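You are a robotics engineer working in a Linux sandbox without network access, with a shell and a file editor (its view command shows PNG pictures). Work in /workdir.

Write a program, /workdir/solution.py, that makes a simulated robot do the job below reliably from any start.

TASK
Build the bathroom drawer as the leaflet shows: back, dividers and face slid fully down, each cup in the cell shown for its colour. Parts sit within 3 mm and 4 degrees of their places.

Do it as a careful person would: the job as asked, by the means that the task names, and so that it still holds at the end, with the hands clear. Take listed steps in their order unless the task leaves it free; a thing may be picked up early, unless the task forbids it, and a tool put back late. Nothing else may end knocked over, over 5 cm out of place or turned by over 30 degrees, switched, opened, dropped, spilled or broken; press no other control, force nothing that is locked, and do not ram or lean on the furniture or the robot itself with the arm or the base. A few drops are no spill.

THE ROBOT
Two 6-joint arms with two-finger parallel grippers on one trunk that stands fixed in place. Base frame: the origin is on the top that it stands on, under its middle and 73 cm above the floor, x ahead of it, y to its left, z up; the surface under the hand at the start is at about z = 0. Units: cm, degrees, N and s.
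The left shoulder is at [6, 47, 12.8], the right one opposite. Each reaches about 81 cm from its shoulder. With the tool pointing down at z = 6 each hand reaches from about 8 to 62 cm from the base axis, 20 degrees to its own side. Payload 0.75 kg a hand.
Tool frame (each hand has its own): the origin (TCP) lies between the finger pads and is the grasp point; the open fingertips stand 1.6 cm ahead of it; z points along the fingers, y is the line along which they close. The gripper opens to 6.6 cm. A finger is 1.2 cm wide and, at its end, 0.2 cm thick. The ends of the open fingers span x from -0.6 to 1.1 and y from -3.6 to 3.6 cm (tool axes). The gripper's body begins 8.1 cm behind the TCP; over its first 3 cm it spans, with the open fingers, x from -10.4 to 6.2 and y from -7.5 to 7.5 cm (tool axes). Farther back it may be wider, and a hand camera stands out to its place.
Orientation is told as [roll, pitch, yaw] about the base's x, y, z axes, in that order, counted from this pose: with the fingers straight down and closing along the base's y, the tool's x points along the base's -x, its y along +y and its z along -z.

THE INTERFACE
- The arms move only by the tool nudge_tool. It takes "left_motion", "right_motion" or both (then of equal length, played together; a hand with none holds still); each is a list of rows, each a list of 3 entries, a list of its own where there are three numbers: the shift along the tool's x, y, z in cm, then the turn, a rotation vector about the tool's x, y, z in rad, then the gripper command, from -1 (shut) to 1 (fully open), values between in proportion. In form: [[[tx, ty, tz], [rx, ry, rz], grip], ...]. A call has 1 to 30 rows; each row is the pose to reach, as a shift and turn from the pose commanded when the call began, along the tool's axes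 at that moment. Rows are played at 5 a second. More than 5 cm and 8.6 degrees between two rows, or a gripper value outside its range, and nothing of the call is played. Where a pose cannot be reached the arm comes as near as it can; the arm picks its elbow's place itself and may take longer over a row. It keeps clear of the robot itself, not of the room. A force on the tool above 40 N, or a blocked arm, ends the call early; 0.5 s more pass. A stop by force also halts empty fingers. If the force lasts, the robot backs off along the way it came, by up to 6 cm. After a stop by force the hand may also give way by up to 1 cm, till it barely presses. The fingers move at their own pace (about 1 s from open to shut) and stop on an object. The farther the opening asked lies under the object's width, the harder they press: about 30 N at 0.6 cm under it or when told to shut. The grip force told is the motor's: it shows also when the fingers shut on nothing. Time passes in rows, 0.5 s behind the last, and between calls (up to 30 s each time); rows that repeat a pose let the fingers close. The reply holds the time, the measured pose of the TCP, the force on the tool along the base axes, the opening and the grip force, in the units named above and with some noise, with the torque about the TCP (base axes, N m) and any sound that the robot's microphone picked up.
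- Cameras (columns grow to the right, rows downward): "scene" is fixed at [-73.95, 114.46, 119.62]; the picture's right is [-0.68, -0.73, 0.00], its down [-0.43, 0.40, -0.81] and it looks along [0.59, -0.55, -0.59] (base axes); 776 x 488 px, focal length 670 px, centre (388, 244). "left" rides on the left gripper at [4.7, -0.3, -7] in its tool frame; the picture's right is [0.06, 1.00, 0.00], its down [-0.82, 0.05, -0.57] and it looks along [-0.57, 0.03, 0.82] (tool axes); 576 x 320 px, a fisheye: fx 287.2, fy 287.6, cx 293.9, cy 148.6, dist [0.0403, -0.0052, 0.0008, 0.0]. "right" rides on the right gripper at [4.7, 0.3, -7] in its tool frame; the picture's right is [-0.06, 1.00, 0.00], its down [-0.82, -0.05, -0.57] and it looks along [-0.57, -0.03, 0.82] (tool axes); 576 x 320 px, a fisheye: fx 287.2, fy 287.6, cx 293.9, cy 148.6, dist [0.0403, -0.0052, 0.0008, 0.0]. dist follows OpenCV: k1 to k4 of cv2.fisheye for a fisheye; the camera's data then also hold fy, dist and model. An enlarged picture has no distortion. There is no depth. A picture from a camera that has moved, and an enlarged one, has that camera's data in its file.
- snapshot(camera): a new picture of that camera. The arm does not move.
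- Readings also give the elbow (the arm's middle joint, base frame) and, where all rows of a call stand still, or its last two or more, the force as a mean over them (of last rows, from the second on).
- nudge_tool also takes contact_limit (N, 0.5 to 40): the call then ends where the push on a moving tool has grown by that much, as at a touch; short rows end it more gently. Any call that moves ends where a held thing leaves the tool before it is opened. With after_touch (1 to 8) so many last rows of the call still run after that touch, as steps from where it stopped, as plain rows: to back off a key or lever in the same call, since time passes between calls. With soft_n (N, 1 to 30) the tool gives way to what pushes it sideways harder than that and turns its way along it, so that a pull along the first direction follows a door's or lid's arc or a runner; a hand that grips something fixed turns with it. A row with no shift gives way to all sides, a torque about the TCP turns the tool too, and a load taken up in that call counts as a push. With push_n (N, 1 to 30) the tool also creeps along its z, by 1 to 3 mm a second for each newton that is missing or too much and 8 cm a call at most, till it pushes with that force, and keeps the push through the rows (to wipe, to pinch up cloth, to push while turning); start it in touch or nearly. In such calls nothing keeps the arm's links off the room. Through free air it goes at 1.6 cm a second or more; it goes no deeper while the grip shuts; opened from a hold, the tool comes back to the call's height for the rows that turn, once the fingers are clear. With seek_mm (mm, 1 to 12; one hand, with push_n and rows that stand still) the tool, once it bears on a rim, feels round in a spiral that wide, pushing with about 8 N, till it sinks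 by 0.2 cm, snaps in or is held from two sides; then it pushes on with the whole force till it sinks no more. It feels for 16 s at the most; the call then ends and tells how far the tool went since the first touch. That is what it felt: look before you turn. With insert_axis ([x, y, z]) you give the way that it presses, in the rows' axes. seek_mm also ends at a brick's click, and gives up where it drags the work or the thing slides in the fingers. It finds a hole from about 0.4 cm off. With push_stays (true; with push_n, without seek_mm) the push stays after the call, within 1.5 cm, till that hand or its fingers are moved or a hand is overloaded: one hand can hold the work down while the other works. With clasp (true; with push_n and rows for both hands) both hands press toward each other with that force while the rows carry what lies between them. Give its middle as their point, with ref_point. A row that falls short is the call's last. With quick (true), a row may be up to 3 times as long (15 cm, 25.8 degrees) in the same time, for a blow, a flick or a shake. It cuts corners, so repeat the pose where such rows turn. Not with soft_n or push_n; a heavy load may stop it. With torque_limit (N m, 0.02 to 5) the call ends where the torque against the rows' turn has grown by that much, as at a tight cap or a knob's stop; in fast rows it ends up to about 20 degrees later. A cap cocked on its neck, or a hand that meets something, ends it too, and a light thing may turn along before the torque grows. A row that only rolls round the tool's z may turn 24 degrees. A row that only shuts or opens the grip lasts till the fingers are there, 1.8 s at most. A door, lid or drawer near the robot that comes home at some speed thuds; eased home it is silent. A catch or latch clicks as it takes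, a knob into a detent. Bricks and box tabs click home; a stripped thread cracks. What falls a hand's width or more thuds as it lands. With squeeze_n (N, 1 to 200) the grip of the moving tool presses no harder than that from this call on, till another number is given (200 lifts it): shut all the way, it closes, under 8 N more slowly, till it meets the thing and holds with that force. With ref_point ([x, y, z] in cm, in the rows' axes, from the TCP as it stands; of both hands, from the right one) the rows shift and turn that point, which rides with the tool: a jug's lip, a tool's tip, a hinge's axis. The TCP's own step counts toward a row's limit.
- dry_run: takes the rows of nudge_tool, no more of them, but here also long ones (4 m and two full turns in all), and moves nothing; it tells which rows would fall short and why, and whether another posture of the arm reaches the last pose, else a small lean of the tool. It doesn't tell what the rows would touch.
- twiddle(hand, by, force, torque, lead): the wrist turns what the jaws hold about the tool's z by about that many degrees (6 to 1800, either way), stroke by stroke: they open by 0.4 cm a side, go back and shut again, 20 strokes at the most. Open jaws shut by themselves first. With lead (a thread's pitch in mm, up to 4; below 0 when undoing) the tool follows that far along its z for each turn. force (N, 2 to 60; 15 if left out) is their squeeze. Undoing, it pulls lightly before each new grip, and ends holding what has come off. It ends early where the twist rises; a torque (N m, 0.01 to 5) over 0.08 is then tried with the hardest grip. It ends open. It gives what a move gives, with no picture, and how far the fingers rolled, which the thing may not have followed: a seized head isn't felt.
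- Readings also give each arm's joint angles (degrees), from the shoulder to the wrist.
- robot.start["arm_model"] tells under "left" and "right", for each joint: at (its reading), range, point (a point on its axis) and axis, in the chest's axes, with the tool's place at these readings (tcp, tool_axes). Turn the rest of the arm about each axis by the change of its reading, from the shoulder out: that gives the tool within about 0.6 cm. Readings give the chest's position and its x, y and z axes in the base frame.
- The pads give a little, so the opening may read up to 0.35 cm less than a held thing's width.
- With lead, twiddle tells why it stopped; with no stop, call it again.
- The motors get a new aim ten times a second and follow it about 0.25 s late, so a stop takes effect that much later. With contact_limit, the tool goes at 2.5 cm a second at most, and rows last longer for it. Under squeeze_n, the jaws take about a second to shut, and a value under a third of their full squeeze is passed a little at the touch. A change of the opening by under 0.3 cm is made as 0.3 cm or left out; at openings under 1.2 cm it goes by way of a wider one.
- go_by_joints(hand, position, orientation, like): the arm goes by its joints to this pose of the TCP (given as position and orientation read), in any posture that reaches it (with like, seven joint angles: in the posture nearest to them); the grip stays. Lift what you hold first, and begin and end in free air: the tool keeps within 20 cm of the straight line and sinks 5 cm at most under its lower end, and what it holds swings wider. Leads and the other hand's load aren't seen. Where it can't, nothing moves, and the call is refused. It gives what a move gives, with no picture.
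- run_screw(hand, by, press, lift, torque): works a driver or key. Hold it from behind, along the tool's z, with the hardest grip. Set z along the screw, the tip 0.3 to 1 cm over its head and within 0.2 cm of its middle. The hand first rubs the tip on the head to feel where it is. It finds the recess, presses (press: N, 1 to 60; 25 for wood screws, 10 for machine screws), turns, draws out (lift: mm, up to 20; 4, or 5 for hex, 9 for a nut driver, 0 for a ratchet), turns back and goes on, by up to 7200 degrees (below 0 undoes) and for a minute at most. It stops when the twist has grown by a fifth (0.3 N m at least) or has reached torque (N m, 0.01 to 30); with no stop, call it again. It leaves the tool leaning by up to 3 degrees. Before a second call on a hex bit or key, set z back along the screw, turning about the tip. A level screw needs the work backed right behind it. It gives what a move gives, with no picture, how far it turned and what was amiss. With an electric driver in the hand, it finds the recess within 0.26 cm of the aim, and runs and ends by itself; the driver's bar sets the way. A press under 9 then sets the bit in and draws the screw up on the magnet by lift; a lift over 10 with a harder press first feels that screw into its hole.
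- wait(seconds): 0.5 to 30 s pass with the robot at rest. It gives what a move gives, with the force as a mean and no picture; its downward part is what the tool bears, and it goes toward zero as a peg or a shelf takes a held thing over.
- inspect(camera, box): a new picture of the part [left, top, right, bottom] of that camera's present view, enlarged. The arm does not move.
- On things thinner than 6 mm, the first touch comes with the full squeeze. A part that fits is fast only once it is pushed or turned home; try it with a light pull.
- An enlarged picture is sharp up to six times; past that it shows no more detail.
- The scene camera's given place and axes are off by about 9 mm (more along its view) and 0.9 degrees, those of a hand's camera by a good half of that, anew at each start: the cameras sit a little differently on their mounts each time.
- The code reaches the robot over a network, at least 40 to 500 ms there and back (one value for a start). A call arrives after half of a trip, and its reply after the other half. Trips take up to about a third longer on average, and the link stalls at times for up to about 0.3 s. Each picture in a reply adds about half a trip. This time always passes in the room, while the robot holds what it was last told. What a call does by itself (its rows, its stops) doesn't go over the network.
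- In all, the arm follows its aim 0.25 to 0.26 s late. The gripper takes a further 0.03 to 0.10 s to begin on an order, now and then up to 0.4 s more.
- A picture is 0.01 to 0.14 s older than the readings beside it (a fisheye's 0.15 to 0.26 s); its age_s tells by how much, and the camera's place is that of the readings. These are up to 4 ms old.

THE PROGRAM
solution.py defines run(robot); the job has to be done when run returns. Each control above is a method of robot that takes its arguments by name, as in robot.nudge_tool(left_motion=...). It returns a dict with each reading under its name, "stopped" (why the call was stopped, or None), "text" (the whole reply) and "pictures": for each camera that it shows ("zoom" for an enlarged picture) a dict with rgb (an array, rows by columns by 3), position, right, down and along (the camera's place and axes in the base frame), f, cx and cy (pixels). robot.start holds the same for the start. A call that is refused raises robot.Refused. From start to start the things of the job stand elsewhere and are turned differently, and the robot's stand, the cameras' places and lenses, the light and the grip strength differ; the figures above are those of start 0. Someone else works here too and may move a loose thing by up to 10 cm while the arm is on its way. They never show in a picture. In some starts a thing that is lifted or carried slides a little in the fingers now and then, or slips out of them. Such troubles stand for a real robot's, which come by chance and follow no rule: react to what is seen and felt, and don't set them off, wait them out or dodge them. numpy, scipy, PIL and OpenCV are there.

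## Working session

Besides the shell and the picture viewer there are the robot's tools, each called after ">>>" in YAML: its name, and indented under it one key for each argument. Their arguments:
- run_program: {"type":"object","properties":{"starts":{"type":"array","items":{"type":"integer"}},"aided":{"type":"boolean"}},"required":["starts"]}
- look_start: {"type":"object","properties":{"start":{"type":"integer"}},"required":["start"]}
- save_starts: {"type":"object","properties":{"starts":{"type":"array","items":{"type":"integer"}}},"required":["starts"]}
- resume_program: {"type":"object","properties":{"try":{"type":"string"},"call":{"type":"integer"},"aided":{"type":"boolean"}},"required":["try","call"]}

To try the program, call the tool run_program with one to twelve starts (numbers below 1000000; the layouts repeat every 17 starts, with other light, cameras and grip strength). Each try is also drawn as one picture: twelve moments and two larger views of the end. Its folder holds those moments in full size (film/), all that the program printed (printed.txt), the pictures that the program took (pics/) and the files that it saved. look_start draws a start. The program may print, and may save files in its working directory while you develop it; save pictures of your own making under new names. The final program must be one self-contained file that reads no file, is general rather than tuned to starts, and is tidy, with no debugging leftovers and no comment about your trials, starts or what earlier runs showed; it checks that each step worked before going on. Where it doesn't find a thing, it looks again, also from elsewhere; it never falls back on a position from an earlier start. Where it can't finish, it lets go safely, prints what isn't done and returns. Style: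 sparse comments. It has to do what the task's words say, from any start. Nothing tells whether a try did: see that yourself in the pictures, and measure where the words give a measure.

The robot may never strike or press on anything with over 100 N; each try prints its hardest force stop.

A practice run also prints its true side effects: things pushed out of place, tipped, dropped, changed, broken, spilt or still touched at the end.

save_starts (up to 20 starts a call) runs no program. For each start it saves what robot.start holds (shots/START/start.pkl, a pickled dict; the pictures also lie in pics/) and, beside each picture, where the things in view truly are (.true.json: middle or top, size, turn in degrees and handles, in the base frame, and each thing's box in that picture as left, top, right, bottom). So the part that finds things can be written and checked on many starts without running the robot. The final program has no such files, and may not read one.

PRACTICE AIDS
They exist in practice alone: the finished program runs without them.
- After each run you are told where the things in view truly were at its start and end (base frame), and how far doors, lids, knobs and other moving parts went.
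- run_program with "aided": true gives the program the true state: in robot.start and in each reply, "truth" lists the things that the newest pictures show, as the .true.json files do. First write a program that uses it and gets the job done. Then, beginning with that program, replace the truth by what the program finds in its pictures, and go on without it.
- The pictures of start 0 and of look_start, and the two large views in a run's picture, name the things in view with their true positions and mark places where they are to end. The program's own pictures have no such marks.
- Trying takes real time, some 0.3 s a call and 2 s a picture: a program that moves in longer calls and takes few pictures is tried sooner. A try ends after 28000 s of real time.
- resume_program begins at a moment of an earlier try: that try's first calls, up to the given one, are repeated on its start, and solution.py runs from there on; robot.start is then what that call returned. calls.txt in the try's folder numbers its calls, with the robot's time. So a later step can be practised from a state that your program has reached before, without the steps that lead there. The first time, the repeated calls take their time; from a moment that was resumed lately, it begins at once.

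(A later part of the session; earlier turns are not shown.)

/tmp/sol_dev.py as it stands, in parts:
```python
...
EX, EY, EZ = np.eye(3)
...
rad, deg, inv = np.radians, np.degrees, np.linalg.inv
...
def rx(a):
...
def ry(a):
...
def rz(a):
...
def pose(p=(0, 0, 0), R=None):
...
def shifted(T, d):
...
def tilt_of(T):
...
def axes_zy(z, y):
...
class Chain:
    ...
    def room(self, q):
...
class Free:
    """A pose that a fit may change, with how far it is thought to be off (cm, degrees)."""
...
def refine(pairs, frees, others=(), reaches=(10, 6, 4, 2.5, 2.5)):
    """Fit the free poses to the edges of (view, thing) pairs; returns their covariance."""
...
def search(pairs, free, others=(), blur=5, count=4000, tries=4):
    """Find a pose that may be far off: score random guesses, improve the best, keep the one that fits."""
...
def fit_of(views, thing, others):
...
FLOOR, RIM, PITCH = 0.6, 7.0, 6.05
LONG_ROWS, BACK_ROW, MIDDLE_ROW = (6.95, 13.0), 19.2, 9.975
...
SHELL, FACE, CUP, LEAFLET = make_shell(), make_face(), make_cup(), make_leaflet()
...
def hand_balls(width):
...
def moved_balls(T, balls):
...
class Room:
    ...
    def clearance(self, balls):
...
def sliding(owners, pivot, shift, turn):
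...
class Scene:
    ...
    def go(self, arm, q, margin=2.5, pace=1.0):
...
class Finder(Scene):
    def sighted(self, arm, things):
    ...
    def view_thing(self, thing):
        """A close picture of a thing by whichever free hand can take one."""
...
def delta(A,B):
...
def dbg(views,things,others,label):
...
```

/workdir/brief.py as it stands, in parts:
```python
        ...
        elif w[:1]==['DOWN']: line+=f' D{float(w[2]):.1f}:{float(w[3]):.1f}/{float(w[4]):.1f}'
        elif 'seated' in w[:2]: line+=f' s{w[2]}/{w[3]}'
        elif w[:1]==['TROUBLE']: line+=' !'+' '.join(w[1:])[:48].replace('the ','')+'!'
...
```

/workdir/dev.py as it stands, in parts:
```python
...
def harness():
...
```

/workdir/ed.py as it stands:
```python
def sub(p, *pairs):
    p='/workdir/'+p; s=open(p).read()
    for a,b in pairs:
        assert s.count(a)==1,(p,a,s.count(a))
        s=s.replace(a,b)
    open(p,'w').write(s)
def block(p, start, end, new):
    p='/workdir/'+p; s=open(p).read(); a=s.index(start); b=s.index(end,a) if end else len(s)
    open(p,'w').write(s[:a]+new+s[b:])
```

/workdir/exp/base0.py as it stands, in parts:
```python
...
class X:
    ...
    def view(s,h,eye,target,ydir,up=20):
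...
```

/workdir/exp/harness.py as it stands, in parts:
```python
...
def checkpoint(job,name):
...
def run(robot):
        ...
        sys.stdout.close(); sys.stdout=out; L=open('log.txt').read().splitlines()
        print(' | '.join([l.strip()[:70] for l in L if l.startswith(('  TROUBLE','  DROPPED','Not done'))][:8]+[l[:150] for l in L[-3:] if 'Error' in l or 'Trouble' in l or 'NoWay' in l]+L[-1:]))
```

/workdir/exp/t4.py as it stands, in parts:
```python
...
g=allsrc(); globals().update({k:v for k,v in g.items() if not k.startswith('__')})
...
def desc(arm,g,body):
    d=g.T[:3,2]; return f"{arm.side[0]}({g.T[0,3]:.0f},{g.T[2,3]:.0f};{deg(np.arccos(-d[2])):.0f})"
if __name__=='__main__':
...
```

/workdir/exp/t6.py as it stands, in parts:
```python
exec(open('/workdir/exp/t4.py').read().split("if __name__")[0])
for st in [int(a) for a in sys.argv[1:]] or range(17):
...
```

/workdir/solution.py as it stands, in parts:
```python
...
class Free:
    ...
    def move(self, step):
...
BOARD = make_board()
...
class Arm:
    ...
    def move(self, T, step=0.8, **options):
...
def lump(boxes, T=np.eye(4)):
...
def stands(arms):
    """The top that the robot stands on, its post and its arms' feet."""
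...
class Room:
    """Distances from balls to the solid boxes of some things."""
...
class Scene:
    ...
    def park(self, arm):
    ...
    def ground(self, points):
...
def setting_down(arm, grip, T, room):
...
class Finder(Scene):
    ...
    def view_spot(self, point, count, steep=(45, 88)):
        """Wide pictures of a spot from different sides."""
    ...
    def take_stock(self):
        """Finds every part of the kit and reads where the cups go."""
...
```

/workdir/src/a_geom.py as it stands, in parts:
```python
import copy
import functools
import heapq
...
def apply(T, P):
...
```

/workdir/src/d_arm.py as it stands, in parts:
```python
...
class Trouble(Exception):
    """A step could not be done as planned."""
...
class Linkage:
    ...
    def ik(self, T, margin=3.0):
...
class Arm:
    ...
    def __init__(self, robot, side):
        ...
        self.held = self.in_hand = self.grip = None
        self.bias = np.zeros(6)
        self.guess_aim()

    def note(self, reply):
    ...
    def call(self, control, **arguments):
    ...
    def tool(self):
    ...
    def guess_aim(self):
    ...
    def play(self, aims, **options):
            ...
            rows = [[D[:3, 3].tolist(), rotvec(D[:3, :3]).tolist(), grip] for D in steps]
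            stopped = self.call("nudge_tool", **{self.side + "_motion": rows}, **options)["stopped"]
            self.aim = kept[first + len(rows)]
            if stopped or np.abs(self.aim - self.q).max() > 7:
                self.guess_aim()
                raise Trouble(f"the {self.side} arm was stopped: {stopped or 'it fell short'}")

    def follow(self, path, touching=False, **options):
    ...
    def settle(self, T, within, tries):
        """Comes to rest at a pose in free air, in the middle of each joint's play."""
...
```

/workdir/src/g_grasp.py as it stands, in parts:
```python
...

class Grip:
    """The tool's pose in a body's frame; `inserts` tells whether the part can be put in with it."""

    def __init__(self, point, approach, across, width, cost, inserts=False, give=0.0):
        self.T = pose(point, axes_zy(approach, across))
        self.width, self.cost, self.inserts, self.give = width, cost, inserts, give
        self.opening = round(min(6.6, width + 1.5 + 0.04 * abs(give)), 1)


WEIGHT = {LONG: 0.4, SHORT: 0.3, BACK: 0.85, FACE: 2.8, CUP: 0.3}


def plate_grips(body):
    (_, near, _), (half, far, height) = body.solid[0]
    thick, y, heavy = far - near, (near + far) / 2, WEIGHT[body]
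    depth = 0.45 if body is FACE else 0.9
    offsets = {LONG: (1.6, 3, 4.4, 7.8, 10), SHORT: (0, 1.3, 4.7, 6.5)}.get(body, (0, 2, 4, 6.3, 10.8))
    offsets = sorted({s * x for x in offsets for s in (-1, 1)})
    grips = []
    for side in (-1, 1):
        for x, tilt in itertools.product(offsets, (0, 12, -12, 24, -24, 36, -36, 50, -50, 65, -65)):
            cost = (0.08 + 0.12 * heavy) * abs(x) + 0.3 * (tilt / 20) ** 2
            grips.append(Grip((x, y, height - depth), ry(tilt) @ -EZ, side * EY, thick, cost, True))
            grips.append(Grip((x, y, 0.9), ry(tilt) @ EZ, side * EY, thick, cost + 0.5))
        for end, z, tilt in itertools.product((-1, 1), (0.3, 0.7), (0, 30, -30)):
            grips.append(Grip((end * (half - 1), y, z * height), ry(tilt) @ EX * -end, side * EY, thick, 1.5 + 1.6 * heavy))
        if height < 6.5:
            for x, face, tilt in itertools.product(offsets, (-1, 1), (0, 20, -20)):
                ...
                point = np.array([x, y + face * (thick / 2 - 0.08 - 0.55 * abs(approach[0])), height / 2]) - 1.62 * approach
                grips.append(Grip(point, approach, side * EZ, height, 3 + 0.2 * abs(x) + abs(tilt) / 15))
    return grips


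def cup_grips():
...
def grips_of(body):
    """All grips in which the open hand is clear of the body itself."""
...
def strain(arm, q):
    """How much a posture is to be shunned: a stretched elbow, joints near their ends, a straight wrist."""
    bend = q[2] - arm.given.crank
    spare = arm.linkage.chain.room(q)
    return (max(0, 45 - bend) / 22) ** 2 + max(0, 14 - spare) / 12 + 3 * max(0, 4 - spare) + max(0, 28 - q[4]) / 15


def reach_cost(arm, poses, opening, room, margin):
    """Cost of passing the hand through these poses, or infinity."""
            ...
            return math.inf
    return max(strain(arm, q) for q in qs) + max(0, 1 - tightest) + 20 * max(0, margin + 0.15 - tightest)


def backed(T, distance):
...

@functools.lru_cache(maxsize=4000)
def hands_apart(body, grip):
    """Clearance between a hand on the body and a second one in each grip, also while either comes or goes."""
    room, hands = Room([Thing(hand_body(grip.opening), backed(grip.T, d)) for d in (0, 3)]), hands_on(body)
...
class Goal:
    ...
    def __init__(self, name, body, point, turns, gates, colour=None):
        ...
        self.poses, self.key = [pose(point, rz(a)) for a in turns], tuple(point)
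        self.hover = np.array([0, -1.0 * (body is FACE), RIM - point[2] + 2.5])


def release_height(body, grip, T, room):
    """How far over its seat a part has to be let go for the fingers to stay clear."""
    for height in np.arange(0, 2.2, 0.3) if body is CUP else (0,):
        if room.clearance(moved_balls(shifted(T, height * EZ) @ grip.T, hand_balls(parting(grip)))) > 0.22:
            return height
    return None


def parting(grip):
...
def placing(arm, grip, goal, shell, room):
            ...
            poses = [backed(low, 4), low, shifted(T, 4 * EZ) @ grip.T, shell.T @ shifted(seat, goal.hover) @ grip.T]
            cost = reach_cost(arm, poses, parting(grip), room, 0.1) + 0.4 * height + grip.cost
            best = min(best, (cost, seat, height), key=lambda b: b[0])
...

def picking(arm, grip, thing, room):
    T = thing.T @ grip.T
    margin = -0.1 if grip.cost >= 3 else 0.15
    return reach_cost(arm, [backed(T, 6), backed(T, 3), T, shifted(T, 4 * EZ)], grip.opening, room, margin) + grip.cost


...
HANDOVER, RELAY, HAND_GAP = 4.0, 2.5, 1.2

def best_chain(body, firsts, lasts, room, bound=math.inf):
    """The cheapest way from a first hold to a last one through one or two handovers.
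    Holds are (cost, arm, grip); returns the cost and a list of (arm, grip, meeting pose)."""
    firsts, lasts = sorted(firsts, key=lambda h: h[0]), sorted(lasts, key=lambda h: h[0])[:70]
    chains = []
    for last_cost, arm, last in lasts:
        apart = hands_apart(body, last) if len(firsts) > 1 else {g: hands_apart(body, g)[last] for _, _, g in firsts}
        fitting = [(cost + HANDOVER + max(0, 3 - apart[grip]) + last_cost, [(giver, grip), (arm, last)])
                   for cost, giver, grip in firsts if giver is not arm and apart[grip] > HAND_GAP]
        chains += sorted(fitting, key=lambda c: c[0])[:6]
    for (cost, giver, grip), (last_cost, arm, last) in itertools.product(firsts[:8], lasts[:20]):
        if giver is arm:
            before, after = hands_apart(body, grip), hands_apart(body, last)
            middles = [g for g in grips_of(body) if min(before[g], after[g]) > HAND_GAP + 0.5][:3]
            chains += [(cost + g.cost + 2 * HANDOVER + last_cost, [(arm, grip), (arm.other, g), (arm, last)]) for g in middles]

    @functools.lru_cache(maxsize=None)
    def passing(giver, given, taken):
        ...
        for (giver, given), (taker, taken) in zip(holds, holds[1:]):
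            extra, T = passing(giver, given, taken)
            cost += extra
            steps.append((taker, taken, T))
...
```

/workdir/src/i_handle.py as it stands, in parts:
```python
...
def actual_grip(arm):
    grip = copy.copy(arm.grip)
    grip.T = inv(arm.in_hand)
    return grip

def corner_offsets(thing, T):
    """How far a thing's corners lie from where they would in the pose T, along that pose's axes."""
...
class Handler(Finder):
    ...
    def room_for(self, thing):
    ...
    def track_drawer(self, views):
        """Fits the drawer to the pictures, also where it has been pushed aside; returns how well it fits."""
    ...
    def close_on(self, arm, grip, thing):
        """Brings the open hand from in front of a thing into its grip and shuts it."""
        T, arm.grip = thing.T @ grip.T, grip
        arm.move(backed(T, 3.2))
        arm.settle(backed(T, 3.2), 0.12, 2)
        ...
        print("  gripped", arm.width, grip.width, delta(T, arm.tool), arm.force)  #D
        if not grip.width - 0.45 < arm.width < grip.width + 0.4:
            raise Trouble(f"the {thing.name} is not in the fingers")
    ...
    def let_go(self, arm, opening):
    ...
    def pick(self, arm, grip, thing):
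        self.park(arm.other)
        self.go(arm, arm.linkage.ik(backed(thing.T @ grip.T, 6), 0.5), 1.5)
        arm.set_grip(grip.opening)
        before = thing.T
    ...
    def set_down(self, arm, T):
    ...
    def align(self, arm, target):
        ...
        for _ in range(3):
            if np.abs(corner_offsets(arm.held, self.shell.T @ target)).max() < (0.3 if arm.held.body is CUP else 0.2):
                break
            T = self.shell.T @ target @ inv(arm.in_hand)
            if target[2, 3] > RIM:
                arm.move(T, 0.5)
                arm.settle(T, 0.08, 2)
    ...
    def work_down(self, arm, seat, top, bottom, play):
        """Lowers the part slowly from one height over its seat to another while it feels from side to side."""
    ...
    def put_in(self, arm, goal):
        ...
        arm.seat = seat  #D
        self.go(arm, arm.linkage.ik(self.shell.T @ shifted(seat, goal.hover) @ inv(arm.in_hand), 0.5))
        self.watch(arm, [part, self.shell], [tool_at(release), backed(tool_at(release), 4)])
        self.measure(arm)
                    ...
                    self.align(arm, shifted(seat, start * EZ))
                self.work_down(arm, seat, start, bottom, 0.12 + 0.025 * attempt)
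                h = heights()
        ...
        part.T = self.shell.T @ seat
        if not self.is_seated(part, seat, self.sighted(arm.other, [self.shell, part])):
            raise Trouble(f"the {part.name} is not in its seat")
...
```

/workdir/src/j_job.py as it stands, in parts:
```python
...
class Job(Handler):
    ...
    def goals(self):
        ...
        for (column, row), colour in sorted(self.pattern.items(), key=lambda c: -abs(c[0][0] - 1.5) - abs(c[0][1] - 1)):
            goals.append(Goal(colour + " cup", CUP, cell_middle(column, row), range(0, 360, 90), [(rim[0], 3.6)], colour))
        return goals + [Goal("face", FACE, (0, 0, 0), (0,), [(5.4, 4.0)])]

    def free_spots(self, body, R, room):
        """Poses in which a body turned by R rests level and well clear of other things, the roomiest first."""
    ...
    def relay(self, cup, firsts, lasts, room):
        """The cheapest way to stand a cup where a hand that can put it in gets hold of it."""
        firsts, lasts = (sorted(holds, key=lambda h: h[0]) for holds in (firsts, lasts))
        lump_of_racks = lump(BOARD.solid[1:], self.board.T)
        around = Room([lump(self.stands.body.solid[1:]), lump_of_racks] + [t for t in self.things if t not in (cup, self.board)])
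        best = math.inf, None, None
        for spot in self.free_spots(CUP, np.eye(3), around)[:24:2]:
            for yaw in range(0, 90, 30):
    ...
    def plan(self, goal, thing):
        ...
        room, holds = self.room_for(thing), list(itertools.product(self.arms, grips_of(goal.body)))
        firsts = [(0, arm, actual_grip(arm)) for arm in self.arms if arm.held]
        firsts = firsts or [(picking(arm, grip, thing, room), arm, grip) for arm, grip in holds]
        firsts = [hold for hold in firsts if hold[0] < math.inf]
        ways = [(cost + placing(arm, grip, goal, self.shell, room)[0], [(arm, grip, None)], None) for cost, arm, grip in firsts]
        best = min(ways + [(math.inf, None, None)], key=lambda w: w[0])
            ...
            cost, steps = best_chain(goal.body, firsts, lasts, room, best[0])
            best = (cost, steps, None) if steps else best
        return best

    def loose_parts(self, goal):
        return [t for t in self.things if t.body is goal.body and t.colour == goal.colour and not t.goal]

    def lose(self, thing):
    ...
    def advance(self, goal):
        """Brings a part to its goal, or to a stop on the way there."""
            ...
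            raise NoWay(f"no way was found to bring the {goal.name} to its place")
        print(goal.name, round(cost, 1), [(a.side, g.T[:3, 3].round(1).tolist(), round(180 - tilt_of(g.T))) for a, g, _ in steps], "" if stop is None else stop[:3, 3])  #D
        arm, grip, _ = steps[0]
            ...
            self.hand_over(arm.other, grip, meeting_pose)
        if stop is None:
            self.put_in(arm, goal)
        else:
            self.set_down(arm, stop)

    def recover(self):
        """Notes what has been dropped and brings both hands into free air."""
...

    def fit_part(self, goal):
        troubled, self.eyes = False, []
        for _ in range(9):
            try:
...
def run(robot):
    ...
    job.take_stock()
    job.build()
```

```bash
cd /workdir && python - <<'E'
from ed import *
block('src/g_grasp.py','class Grip:','WEIGHT =','''class Grip:
    """The tool's pose in a body's frame; `inserts` tells whether the part can be put in with it.

    With a skew the hand comes in leaning, and the part turns flat between the pads as it is lifted."""

    skew, spare = 0, 0.24

    def __init__(self, point, approach, across, width, cost, inserts=False, play=1.5):
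        self.T = pose(point, axes_zy(approach, across))
        self.width, self.cost, self.inserts, self.kind = width, cost, inserts, self
        self.opening = round(min(6.6, width + play), 1)

    def skewed(self, skew):
        grip = copy.copy(self)
        grip.skew, grip.opening = skew, round(min(6.6, self.opening + 0.045 * abs(skew)), 1)
        return grip

    def on(self, thing):
        return thing.T @ self.T @ pose(R=rx(self.skew))


''')
sub('src/g_grasp.py',
("""            grips.append(Grip((x, y, 0.9), ry(tilt) @ EZ, side * EY, thick, cost + 0.5))
""","""            grips.append(Grip((x, y, 0.9), ry(tilt) @ EZ, side * EY, thick, cost + 0.5))
            if abs(tilt) < 15 and body is not FACE:
                grips.append(Grip((x, y, height + 0.1), ry(tilt) @ -EZ, side * EY, thick, cost + 2, True, 0.9))
"""),
("""                grips.append(Grip(point, approach, side * EZ, height, 3 + 0.2 * abs(x) + abs(tilt) / 15))
""","""                grips.append(Grip(point, approach, side * EZ, height, 3 + 0.2 * abs(x) + abs(tilt) / 15))
        if body is FACE:
            grips += [Grip((0, -3.7, 5.3), rz(tilt) @ EY, side * EZ, 0.8, 2.5 + abs(tilt) / 15) for tilt in (0, 15, -15)]
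"""),
('''    """How much a posture is to be shunned: a stretched elbow, joints near their ends, a straight wrist."""
    bend = q[2] - arm.given.crank
    spare = arm.linkage.chain.room(q)
    return (max(0, 45 - bend) / 22) ** 2 + max(0, 14 - spare) / 12 + 3 * max(0, 4 - spare) + max(0, 28 - q[4]) / 15
''','''    """How much a posture is to be shunned: a stretched elbow, joints near their ends, a straight wrist, a setback."""
    bend, spare = q[2] - arm.given.crank, arm.linkage.chain.room(q)
    setbacks = sum(12 * math.exp(-(np.abs(q - bad)[:5].max() / 20) ** 2) for bad in arm.setbacks)
    return ((max(0, 45 - bend) / 22) ** 2 + max(0, 14 - spare) / 12 + 3 * max(0, 4 - spare)
            + max(0, 28 - q[4]) / 15 + setbacks)
'''),
("""    return max(strain(arm, q) for q in qs) + max(0, 1 - tightest) + 20 * max(0, margin + 0.15 - tightest)
""","""    return max(strain(arm, q) for q in qs) + max(0, 1 - tightest) + 20 * max(0, min(0.3, margin + 0.15) - tightest)
"""),
("""        self.hover = np.array([0, -1.0 * (body is FACE), RIM - point[2] + 2.5])
""","""        inward = np.clip((0, MIDDLE_ROW, 0) - np.multiply(point, (1, 1, 0)), -0.8, 0.8)
        self.hover = {CUP: inward, FACE: -EY}.get(body, 0) + (RIM - point[2] + 2.5) * EZ
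"""),
("""    for height in np.arange(0, 2.2, 0.3) if body is CUP else (0,):
        if room.clearance(moved_balls(shifted(T, height * EZ) @ grip.T, hand_balls(parting(grip)))) > 0.22:
""","""    heights, spare = (np.arange(0, 2.2, 0.3), 0.22) if body is CUP else ((0,), grip.spare)
    for height in heights:
        if room.clearance(moved_balls(shifted(T, height * EZ) @ grip.T, hand_balls(parting(grip)))) > spare:
"""),
("cost = reach_cost(arm, poses, parting(grip), room, 0.1) +","cost = reach_cost(arm, poses, parting(grip), room, grip.spare / 2) +"),
("""    T = thing.T @ grip.T
    margin = -0.1 if grip.cost >= 3 else 0.15
    return reach_cost(arm, [backed(T, 6), backed(T, 3), T, shifted(T, 4 * EZ)], grip.opening, room, margin) + grip.cost
""",'''    T = grip.on(thing)
    margin = -0.1 if thing.body is not CUP and grip.width > 4 else 0.15
    cost = reach_cost(arm, [backed(T, 6), backed(T, 3), T, shifted(T, 4 * EZ)], grip.opening, room, margin)
    return cost + grip.cost + abs(grip.skew) / 10


def first_holds(arms, thing, room):
    """The ways to get hold of a thing as (cost, arm, grip); leaning ones too where it is hard to get at."""
    leans = (0,) if thing.body is CUP else (0, 6) if abs(thing.T[2, 2]) > 0.9 else (0, 7, 14, 21)
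    holds = []
    for lean in leans:
        grips = [g.skewed(skew) for g in grips_of(thing.body) for skew in {lean, -lean} if g.width < 4 or not lean]
        holds += [(picking(arm, grip, thing, room), arm, grip) for arm in arms for grip in grips]
        if min(hold[0] for hold in holds) < 2.5:
            break
    return [hold for hold in holds if hold[0] < math.inf]
'''),
("""@functools.lru_cache(maxsize=4000)
def hands_apart(body, grip):
""","""@functools.lru_cache(maxsize=1000)
def hands_apart(body, grip):
"""),
("""    firsts, lasts = sorted(firsts, key=lambda h: h[0]), sorted(lasts, key=lambda h: h[0])[:70]
    chains = []
    for last_cost, arm, last in lasts:
        apart = hands_apart(body, last) if len(firsts) > 1 else {g: hands_apart(body, g)[last] for _, _, g in firsts}
        fitting = [(cost + HANDOVER + max(0, 3 - apart[grip]) + last_cost, [(giver, grip), (arm, last)])
                   for cost, giver, grip in firsts if giver is not arm and apart[grip] > HAND_GAP]
        chains += sorted(fitting, key=lambda c: c[0])[:6]
    for (cost, giver, grip), (last_cost, arm, last) in itertools.product(firsts[:8], lasts[:20]):
        if giver is arm:
            before, after = hands_apart(body, grip), hands_apart(body, last)
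            middles = [g for g in grips_of(body) if min(before[g], after[g]) > HAND_GAP + 0.5][:3]
            chains += [(cost + g.cost + 2 * HANDOVER + last_cost, [(arm, grip), (arm.other, g), (arm, last)]) for g in middles]
""","""    chains = []
    for arm in {hold[1] for hold in firsts}:
        mine, = cheapest(firsts, arm),
        for last_cost, taker, last in cheapest(lasts, arm.other)[:90]:
            gaps = [hands_apart(body, last)[g.kind] if g.kind else hands_apart(body, g)[last] for _, _, g in mine]
            fitting = [(cost + HANDOVER + max(0, 3 - apart) + last_cost, [(arm, grip), (taker, last)])
                       for (cost, _, grip), apart in zip(mine, gaps) if apart > HAND_GAP]
            chains += sorted(fitting, key=lambda c: c[0])[:6]
        for (cost, _, grip), (last_cost, _, last) in itertools.product(mine[:6], cheapest(lasts, arm)[:12]):
            before, after = hands_apart(body, grip.kind or grip), hands_apart(body, last)
            middles = [g for g in grips_of(body) if min(before[g], after[g]) > HAND_GAP + 0.5][:4]
            chains += [(cost + g.cost + 2 * HANDOVER + last_cost, [(arm, grip), (arm.other, g), (arm, last)]) for g in middles]
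"""),
("        mine, = cheapest(firsts, arm),\n","        mine = cheapest(firsts, arm)\n"),
("""def best_chain(""","""def cheapest(holds, arm=None):
    return sorted((hold for hold in holds if arm in (None, hold[1])), key=lambda hold: hold[0])


def best_chain("""),
("    for arm in {hold[1] for hold in firsts}:\n","    for arm in dict.fromkeys(hold[1] for hold in firsts):\n"),
("""            extra, T = passing(giver, given, taken)
""","""            extra, T = passing(giver, given.kind or given, taken)
"""),
)
sub('src/d_arm.py',
("""        self.bias = np.zeros(6)
        self.guess_aim()
""","""        self.bias, self.setbacks = np.zeros(6), []
        self.guess_aim()
"""),
("""            stopped = self.call("nudge_tool", **{self.side + "_motion": rows}, **options)["stopped"]
            self.aim = kept[first + len(rows)]
            if stopped or np.abs(self.aim - self.q).max() > 7:
                self.guess_aim()
                raise Trouble(f"the {self.side} arm was stopped: {stopped or 'it fell short'}")
""","""            reply = self.call("nudge_tool", **{self.side + "_motion": rows}, **options)
            self.aim = kept[first + len(rows)]
            short = "out of reach" in reply["text"] or np.abs(self.aim - self.q).max() > 7
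            if reply["stopped"] or short:
                self.setbacks += [self.q] * (not reply["stopped"])
                self.guess_aim()
                raise Trouble(f"the {self.side} arm was stopped: {reply['stopped'] or 'it fell short'}")
"""))
sub('src/i_handle.py',
("""    grip = copy.copy(arm.grip)
    grip.T = inv(arm.in_hand)
""","""    grip = copy.copy(arm.grip)
    grip.T, grip.kind, grip.skew, grip.spare = inv(arm.in_hand), None, 0, 0.04
"""),
("        T, arm.grip = thing.T @ grip.T, grip\n","        T, arm.grip = grip.on(thing), grip\n"),
("< arm.width < grip.width + 0.4:","< arm.width < grip.width + 0.4 + 0.05 * abs(grip.skew):"),
("        self.go(arm, arm.linkage.ik(backed(thing.T @ grip.T, 6), 0.5), 1.5)\n","        self.go(arm, arm.linkage.ik(backed(grip.on(thing), 6), 0.5), 1.5)\n"),
("< (0.3 if arm.held.body is CUP else 0.2):","< 0.2:"),
("            if target[2, 3] > RIM:\n","            if target[2, 3] > RIM or arm.held.body is CUP:\n"),
("""        self.go(arm, arm.linkage.ik(self.shell.T @ shifted(seat, goal.hover) @ inv(arm.in_hand), 0.5))
""","""        hover = self.shell.T @ shifted(seat, goal.hover) @ inv(arm.in_hand)
        self.go(arm, arm.linkage.ik(hover, 0.5))
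        if part.body is FACE:
            arm.settle(hover, 0.1, 3)
"""),
("self.work_down(arm, seat, start, bottom, 0.12 + 0.025 * attempt)","self.work_down(arm, seat, start, bottom, (0.06 if part.body is CUP else 0.12) + 0.025 * attempt)"),
)
block('src/i_handle.py',"        if not self.is_seated(part, seat, self.sighted",None,'''        if not (self.is_seated(part, seat, self.sighted(arm.other, [self.shell, part]))
                or self.is_seated(part, seat, self.view_thing(part))):
            raise Trouble(f"the {part.name} is not in its seat")
        part.goal = goal

    def is_seated(self, part, seat, view):
        """Tells from a picture whether a part is in its seat; if not, it keeps the pose that was seen."""
        drawer, others = self.drawer, self.things
        self.track_drawer([view])
        frees = [Free(view, view.arm.tool[:3, 3], 0.08, 0.2), sliding(drawer, self.shell.middle, 0.3, 1)]
        refine([(view, t) for t in [self.board] + drawer if t is not part], frees, others, (4, 2.5, 2.5))
        part.T = T = self.shell.T @ seat
        turn = 1.5 if part.body is CUP else [1.2, 2, 0.5]
        search([(view, part)], Free(part, part.middle, [0.08, 0.08, 0.6], turn, T[:3, :3]), others, 6, 1500, 3)
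        heights, fit = corner_offsets(part, T)[:, 2], fit_of([view], part, others)
        dbg([view], [part], others, f"seated {fit:.2f} {heights.max():.2f} {delta(T, part.T)}")  #D
        seated = fit > 0.42 and -0.35 < heights.min() and heights.max() < 0.25
        if seated or fit < 0.42:
            part.T = T
        return seated
''')
sub('src/j_job.py',
("range(0, 360, 90), [(rim[0], 3.6)], colour))","range(0, 360, 90), [(4.5, 3.7)], colour))"),
("        firsts, lasts = (sorted(holds, key=lambda h: h[0]) for holds in (firsts, lasts))\n","        firsts, lasts = cheapest(firsts), cheapest(lasts)\n"),
("""        firsts = [(0, arm, actual_grip(arm)) for arm in self.arms if arm.held]
        firsts = firsts or [(picking(arm, grip, thing, room), arm, grip) for arm, grip in holds]
        firsts = [hold for hold in firsts if hold[0] < math.inf]
""","""        firsts = [(0, arm, actual_grip(arm)) for arm in self.arms if arm.held] or first_holds(self.arms, thing, room)
"""),
("""            best = (cost, steps, None) if steps else best
        return best
""","""            best = (cost, steps, None) if steps else best
        if best[1] is None and firsts and firsts[0][1].held:
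            passed_on = [(grip.cost + 2 * HANDOVER, firsts[0][1].other, grip) for grip in grips_of(goal.body) if not grip.inserts]
            best = *best_chain(goal.body, firsts, passed_on, room), None
        return best
"""),
("""        if stop is None:
            self.put_in(arm, goal)
        else:
            self.set_down(arm, stop)
""","""        if stop is not None:
            self.set_down(arm, stop)
        elif arm.grip.inserts:
            self.put_in(arm, goal)
"""),
("""        troubled, self.eyes = False, []
""","""        troubled, self.eyes, self.left.setbacks, self.right.setbacks = False, [], [], []
"""),
("[(a.side, g.T[:3, 3].round(1).tolist(), round(180 - tilt_of(g.T))) for a, g, _ in steps]","[(a.side, g.T[:3, 3].round(1).tolist(), round(180 - tilt_of(g.T))) + (f'sk{g.skew}',) * bool(g.skew) for a, g, _ in steps]"),
)
sub('exp/t4.py',("deg(np.arccos(-d[2])):.0f})\"","deg(np.arccos(-d[2])):.0f}{'s%d'%g.skew if g.skew else ''})\""))
E
(python exp/t6.py 0 1 2 3 4 5 6 7 8 > /tmp/a.txt 2>&1 &  python exp/t6.py 9 10 11 12 13 14 15 16 > /tmp/b.txt 2>&1; wait); cat /tmp/a.txt /tmp/b.txt
```

```text
0: B0 L0 L2 S0 S1 S0 C3:l(0,6;24) C2 C2 C3:l(-0,6;24) F7:r(0,1;180)>l(0,9;24) 14s
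1: B8:r(6,6;36)>l(-2,6;12) L7:r(4,4;24)>l(-4,4;24) L1 S0 S0 S0 C2 C2 C2 C3:l(0,6;24) F2 38s
2: B8:r(6,6;24)>l(-4,6;12) L7:r(4,4;24)>l(-4,4;24) L0 S0 S0 S2 C2 C2 C2 C3:l(0,6;24) F1 23s
3: B0 L0 L0 S0 S1 S0 C2 C2 C4:l(1,6;36) C7:l(-0,4;45)@10,16 F11:r(-4,9;36)>l(2,9;36) 17s
4: B1 L0 L0 S1 S1 S1 C4:l(0,6;24) C2 C2 C5:l(-1,6;36) F1 5s
5: B8:r(6,6;24)>l(-4,6;12) L7:r(4,4;24)>l(-4,4;24) L3:r(-2,4;24) S0 S0 S1 C2 C2 C2 C3:l(0,6;24) F1 22s
6: B1 L0 L0 S8:l(-6,4;50)>r(0,4;12) S2 S8:l(-6,4;50)>r(0,4;12) C2 C5:l(0,6;0)@13,1 C4:l(0,6;24) C6:l(-1,6;48) F1 13s
7: B3:r(2,6;24) L1 L0 S0 S0 S0 C2 C2 C2 C2 F1 6s
8: B0 L0 L0 S2 S2 S4:l(5,4;12) C5:l(1,6;36) C3:r(0,6;12) C2 C5:l(0,6;0)@13,7 F1 7s
9: B0 L0 L1 S0 S0 S0 C2 C2 C2 C2 F5:r(-2,9;36) 6s
10: B5:r(-4,6;36) L1 L1 S1 S0 S7:l(-6,4;50)>r(0,4;12) C2 C4:l(1,6;36) C2 C5:l(-1,6;36) F1 10s
11: B2 L1 L1 S0 S0 S1 C2 C3:l(0,6;24) C2 C4:l(-1,6;36) F1 8s
12: B0 L0 L0 S2 S0 S9:l(-6,4;24)>r(6,4;12) C2 C5:l(1,6;36) C2 C5:l(-1,6;36) F1 9s
13: B8:r(6,6;36)>l(-2,6;12) L4:r(-2,4;24) L0 S0 S0 S1 C2 C2 C2 C4:l(1,6;36) F8:r(0,1;180)>l(0,9;36) 24s
14: B1 L1 L2 S0 S0 S7:l(-6,5;0) C3:l(0,6;24) C2 C2 C2 F7:r(-4,9;50) 9s
15: B2 L0 L0 S0 S3:l(0,4;12) S0 C3:l(-0,6;24) C2 C3:l(0,6;12) C2 F1 6s
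16: B0 L0 L0 S1 S3:l(5,4;12) S0 C3:l(0,6;24) C3:l(0,6;12) C4:r(0,6;24) C2 F9:r(-4,9;36) 10s
```

```bash
cd /workdir && python - <<'E'
from ed import *
block('src/i_handle.py',"        if not (self.is_seated(part, seat, self.sighted",None,'''        off = self.off_seat(part, seat, self.sighted(arm.other, [self.shell, part]))
        if not off < 0.25 and not self.off_seat(part, seat, self.view_thing(part)) < 0.25:
            raise Trouble(f"the {part.name} is not in its seat")
        part.T, part.goal = self.shell.T @ seat, goal

    def off_seat(self, part, seat, view):
        """How far a picture shows a part to stand over its seat; not a number if it does not show there."""
        drawer, others = self.drawer, self.things
        self.track_drawer([view])
        frees = [Free(view, view.arm.tool[:3, 3], 0.08, 0.2), sliding(drawer, self.shell.middle, 0.3, 1)]
        refine([(view, t) for t in [self.board] + drawer if t is not part], frees, others, (4, 2.5, 2.5))
        part.T = T = self.shell.T @ seat
        turn = 1.5 if part.body is CUP else [1.2, 2, 0.5]
        search([(view, part)], Free(part, part.middle, [0.08, 0.08, 0.6], turn, T[:3, :3]), others, 6, 1500, 3)
        heights, fit = corner_offsets(part, T)[:, 2], fit_of([view], part, others)
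        dbg([view], [part], others, f"seated {fit:.2f} {heights.max():.2f} {delta(T, part.T)}")  #D
        if fit < 0.42 or heights.min() < -0.35:
            part.T = T
            return math.nan
        return heights.max()
''')
block('src/j_job.py',"    def fit_part(self, goal):",None,'''    def is_done(self, goal):
        return any(t.goal and t.goal.key == goal.key for t in self.things)

    def fit_part(self, goal):
        trouble, self.eyes, self.left.setbacks, self.right.setbacks = None, [], [], []
        for _ in range(12):
            try:
                if trouble:
                    self.recover()
                trouble = None
                self.advance(goal)
            except Trouble as new:
                print("  TROUBLE", new)  #D
                trouble = new
            if self.is_done(goal):
                return
            checkpoint(self, "again")  #D
        raise trouble or Trouble(f"the {goal.name} could not be brought to its place")

    def standing_proud(self):
        """The parts that two last looks at the drawer both show over their seats."""
        views, proud = self.view_spot(self.shell.middle, 2, (50, 70)), []
        for part in self.drawer[1:]:
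            seat = inv(self.shell.T) @ part.T
            if views and all(self.off_seat(part, seat, view) > 0.3 for view in views):
                proud.append(part.name)
            part.T = self.shell.T @ seat
        return proud

    def put_aside(self, arm):
        """Lets go of a part on a free spot, or else on what is under it."""
        part, grip = arm.held, actual_grip(arm)
        room, turns = self.room_for(part), [rz(a) @ R for R in (np.eye(3), part.T[:3, :3]) for a in range(0, 360, 45)]
        spots = (T for R in turns for T in self.free_spots(part.body, R, self.clutter(part))[:20])
        spot = next((T for T in spots if setting_down(arm, grip, T, room) < math.inf), None)
        with contextlib.suppress(Trouble):
            if spot is not None:
                self.go(arm, arm.linkage.ik(shifted(spot, 4 * EZ) @ grip.T))
            corners = apply(part.T, part.body.corners)
            arm.move(shifted(arm.tool, (self.ground(corners) - corners[:, 2]).max() * EZ), 0.3, contact_limit=5)
        self.let_go(arm, grip.opening)

    def finish(self):
        with contextlib.suppress(Trouble):
            self.recover()
        for arm in sorted(self.arms, key=lambda a: not a.held):
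            with contextlib.suppress(Trouble):
                if arm.held:
                    self.put_aside(arm)
            with contextlib.suppress(Trouble):
                self.park(arm)

    def build(self):
        """Fits the parts in the leaflet's order; returns what is not done."""
        goals = self.goals()
        for k, goal in enumerate(goals):
            if self.is_done(goal):  #D
                continue  #D
            checkpoint(self, goal.name)  #D
            try:
                self.fit_part(goal)
            except Trouble as trouble:
                return f"{', '.join(g.name for g in goals[k:])} ({trouble})"
        checkpoint(self, "last look")  #D
        return ", ".join(f"{name} is not fully down" for name in self.standing_proud())


def run(robot):
    job = Job(robot)
    try:
        job.take_stock()
        undone = job.build()
    except Trouble as trouble:
        undone = f"the drawer ({trouble})"
    job.finish()
    print(f"Not done: {undone}" if undone else "The drawer is built.")
''')
sub('src/j_job.py',
("""        lump_of_racks = lump(BOARD.solid[1:], self.board.T)
        around = Room([lump(self.stands.body.solid[1:]), lump_of_racks] + [t for t in self.things if t not in (cup, self.board)])
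""",""),
("self.free_spots(CUP, np.eye(3), around)","self.free_spots(CUP, np.eye(3), self.clutter(cup))"),
("""    def free_spots(self""",'''    def clutter(self, thing):
        """Everything but a thing itself and the surfaces that it can rest on."""
        fixed = [lump(self.stands.body.solid[1:]), lump(BOARD.solid[1:], self.board.T)]
        return Room(fixed + [t for t in self.things if t not in (thing, self.board)])

    def free_spots(self'''))
sub('src/a_geom.py',("import copy\n","import contextlib\nimport copy\n"))
sub('exp/harness.py',("""            job.build()
""","""            print('Not done:',job.build()); job.finish()
"""),("l.startswith(('  TROUBLE','  DROPPED','Not done'))][:8]","l.startswith(('  TROUBLE','  DROPPED'))][:5]+[l[:200] for l in L if l.startswith(('Not done','The dr'))]"))
sub('brief.py',("line+=f' s{w[2]}/{w[3]}'","line+=f' s{w[2][1:]}/{w[3]}'"))
E
python build.py harness && python -c "import ast;ast.parse(open('solution.py').read())"
```

```text
(no output)
```

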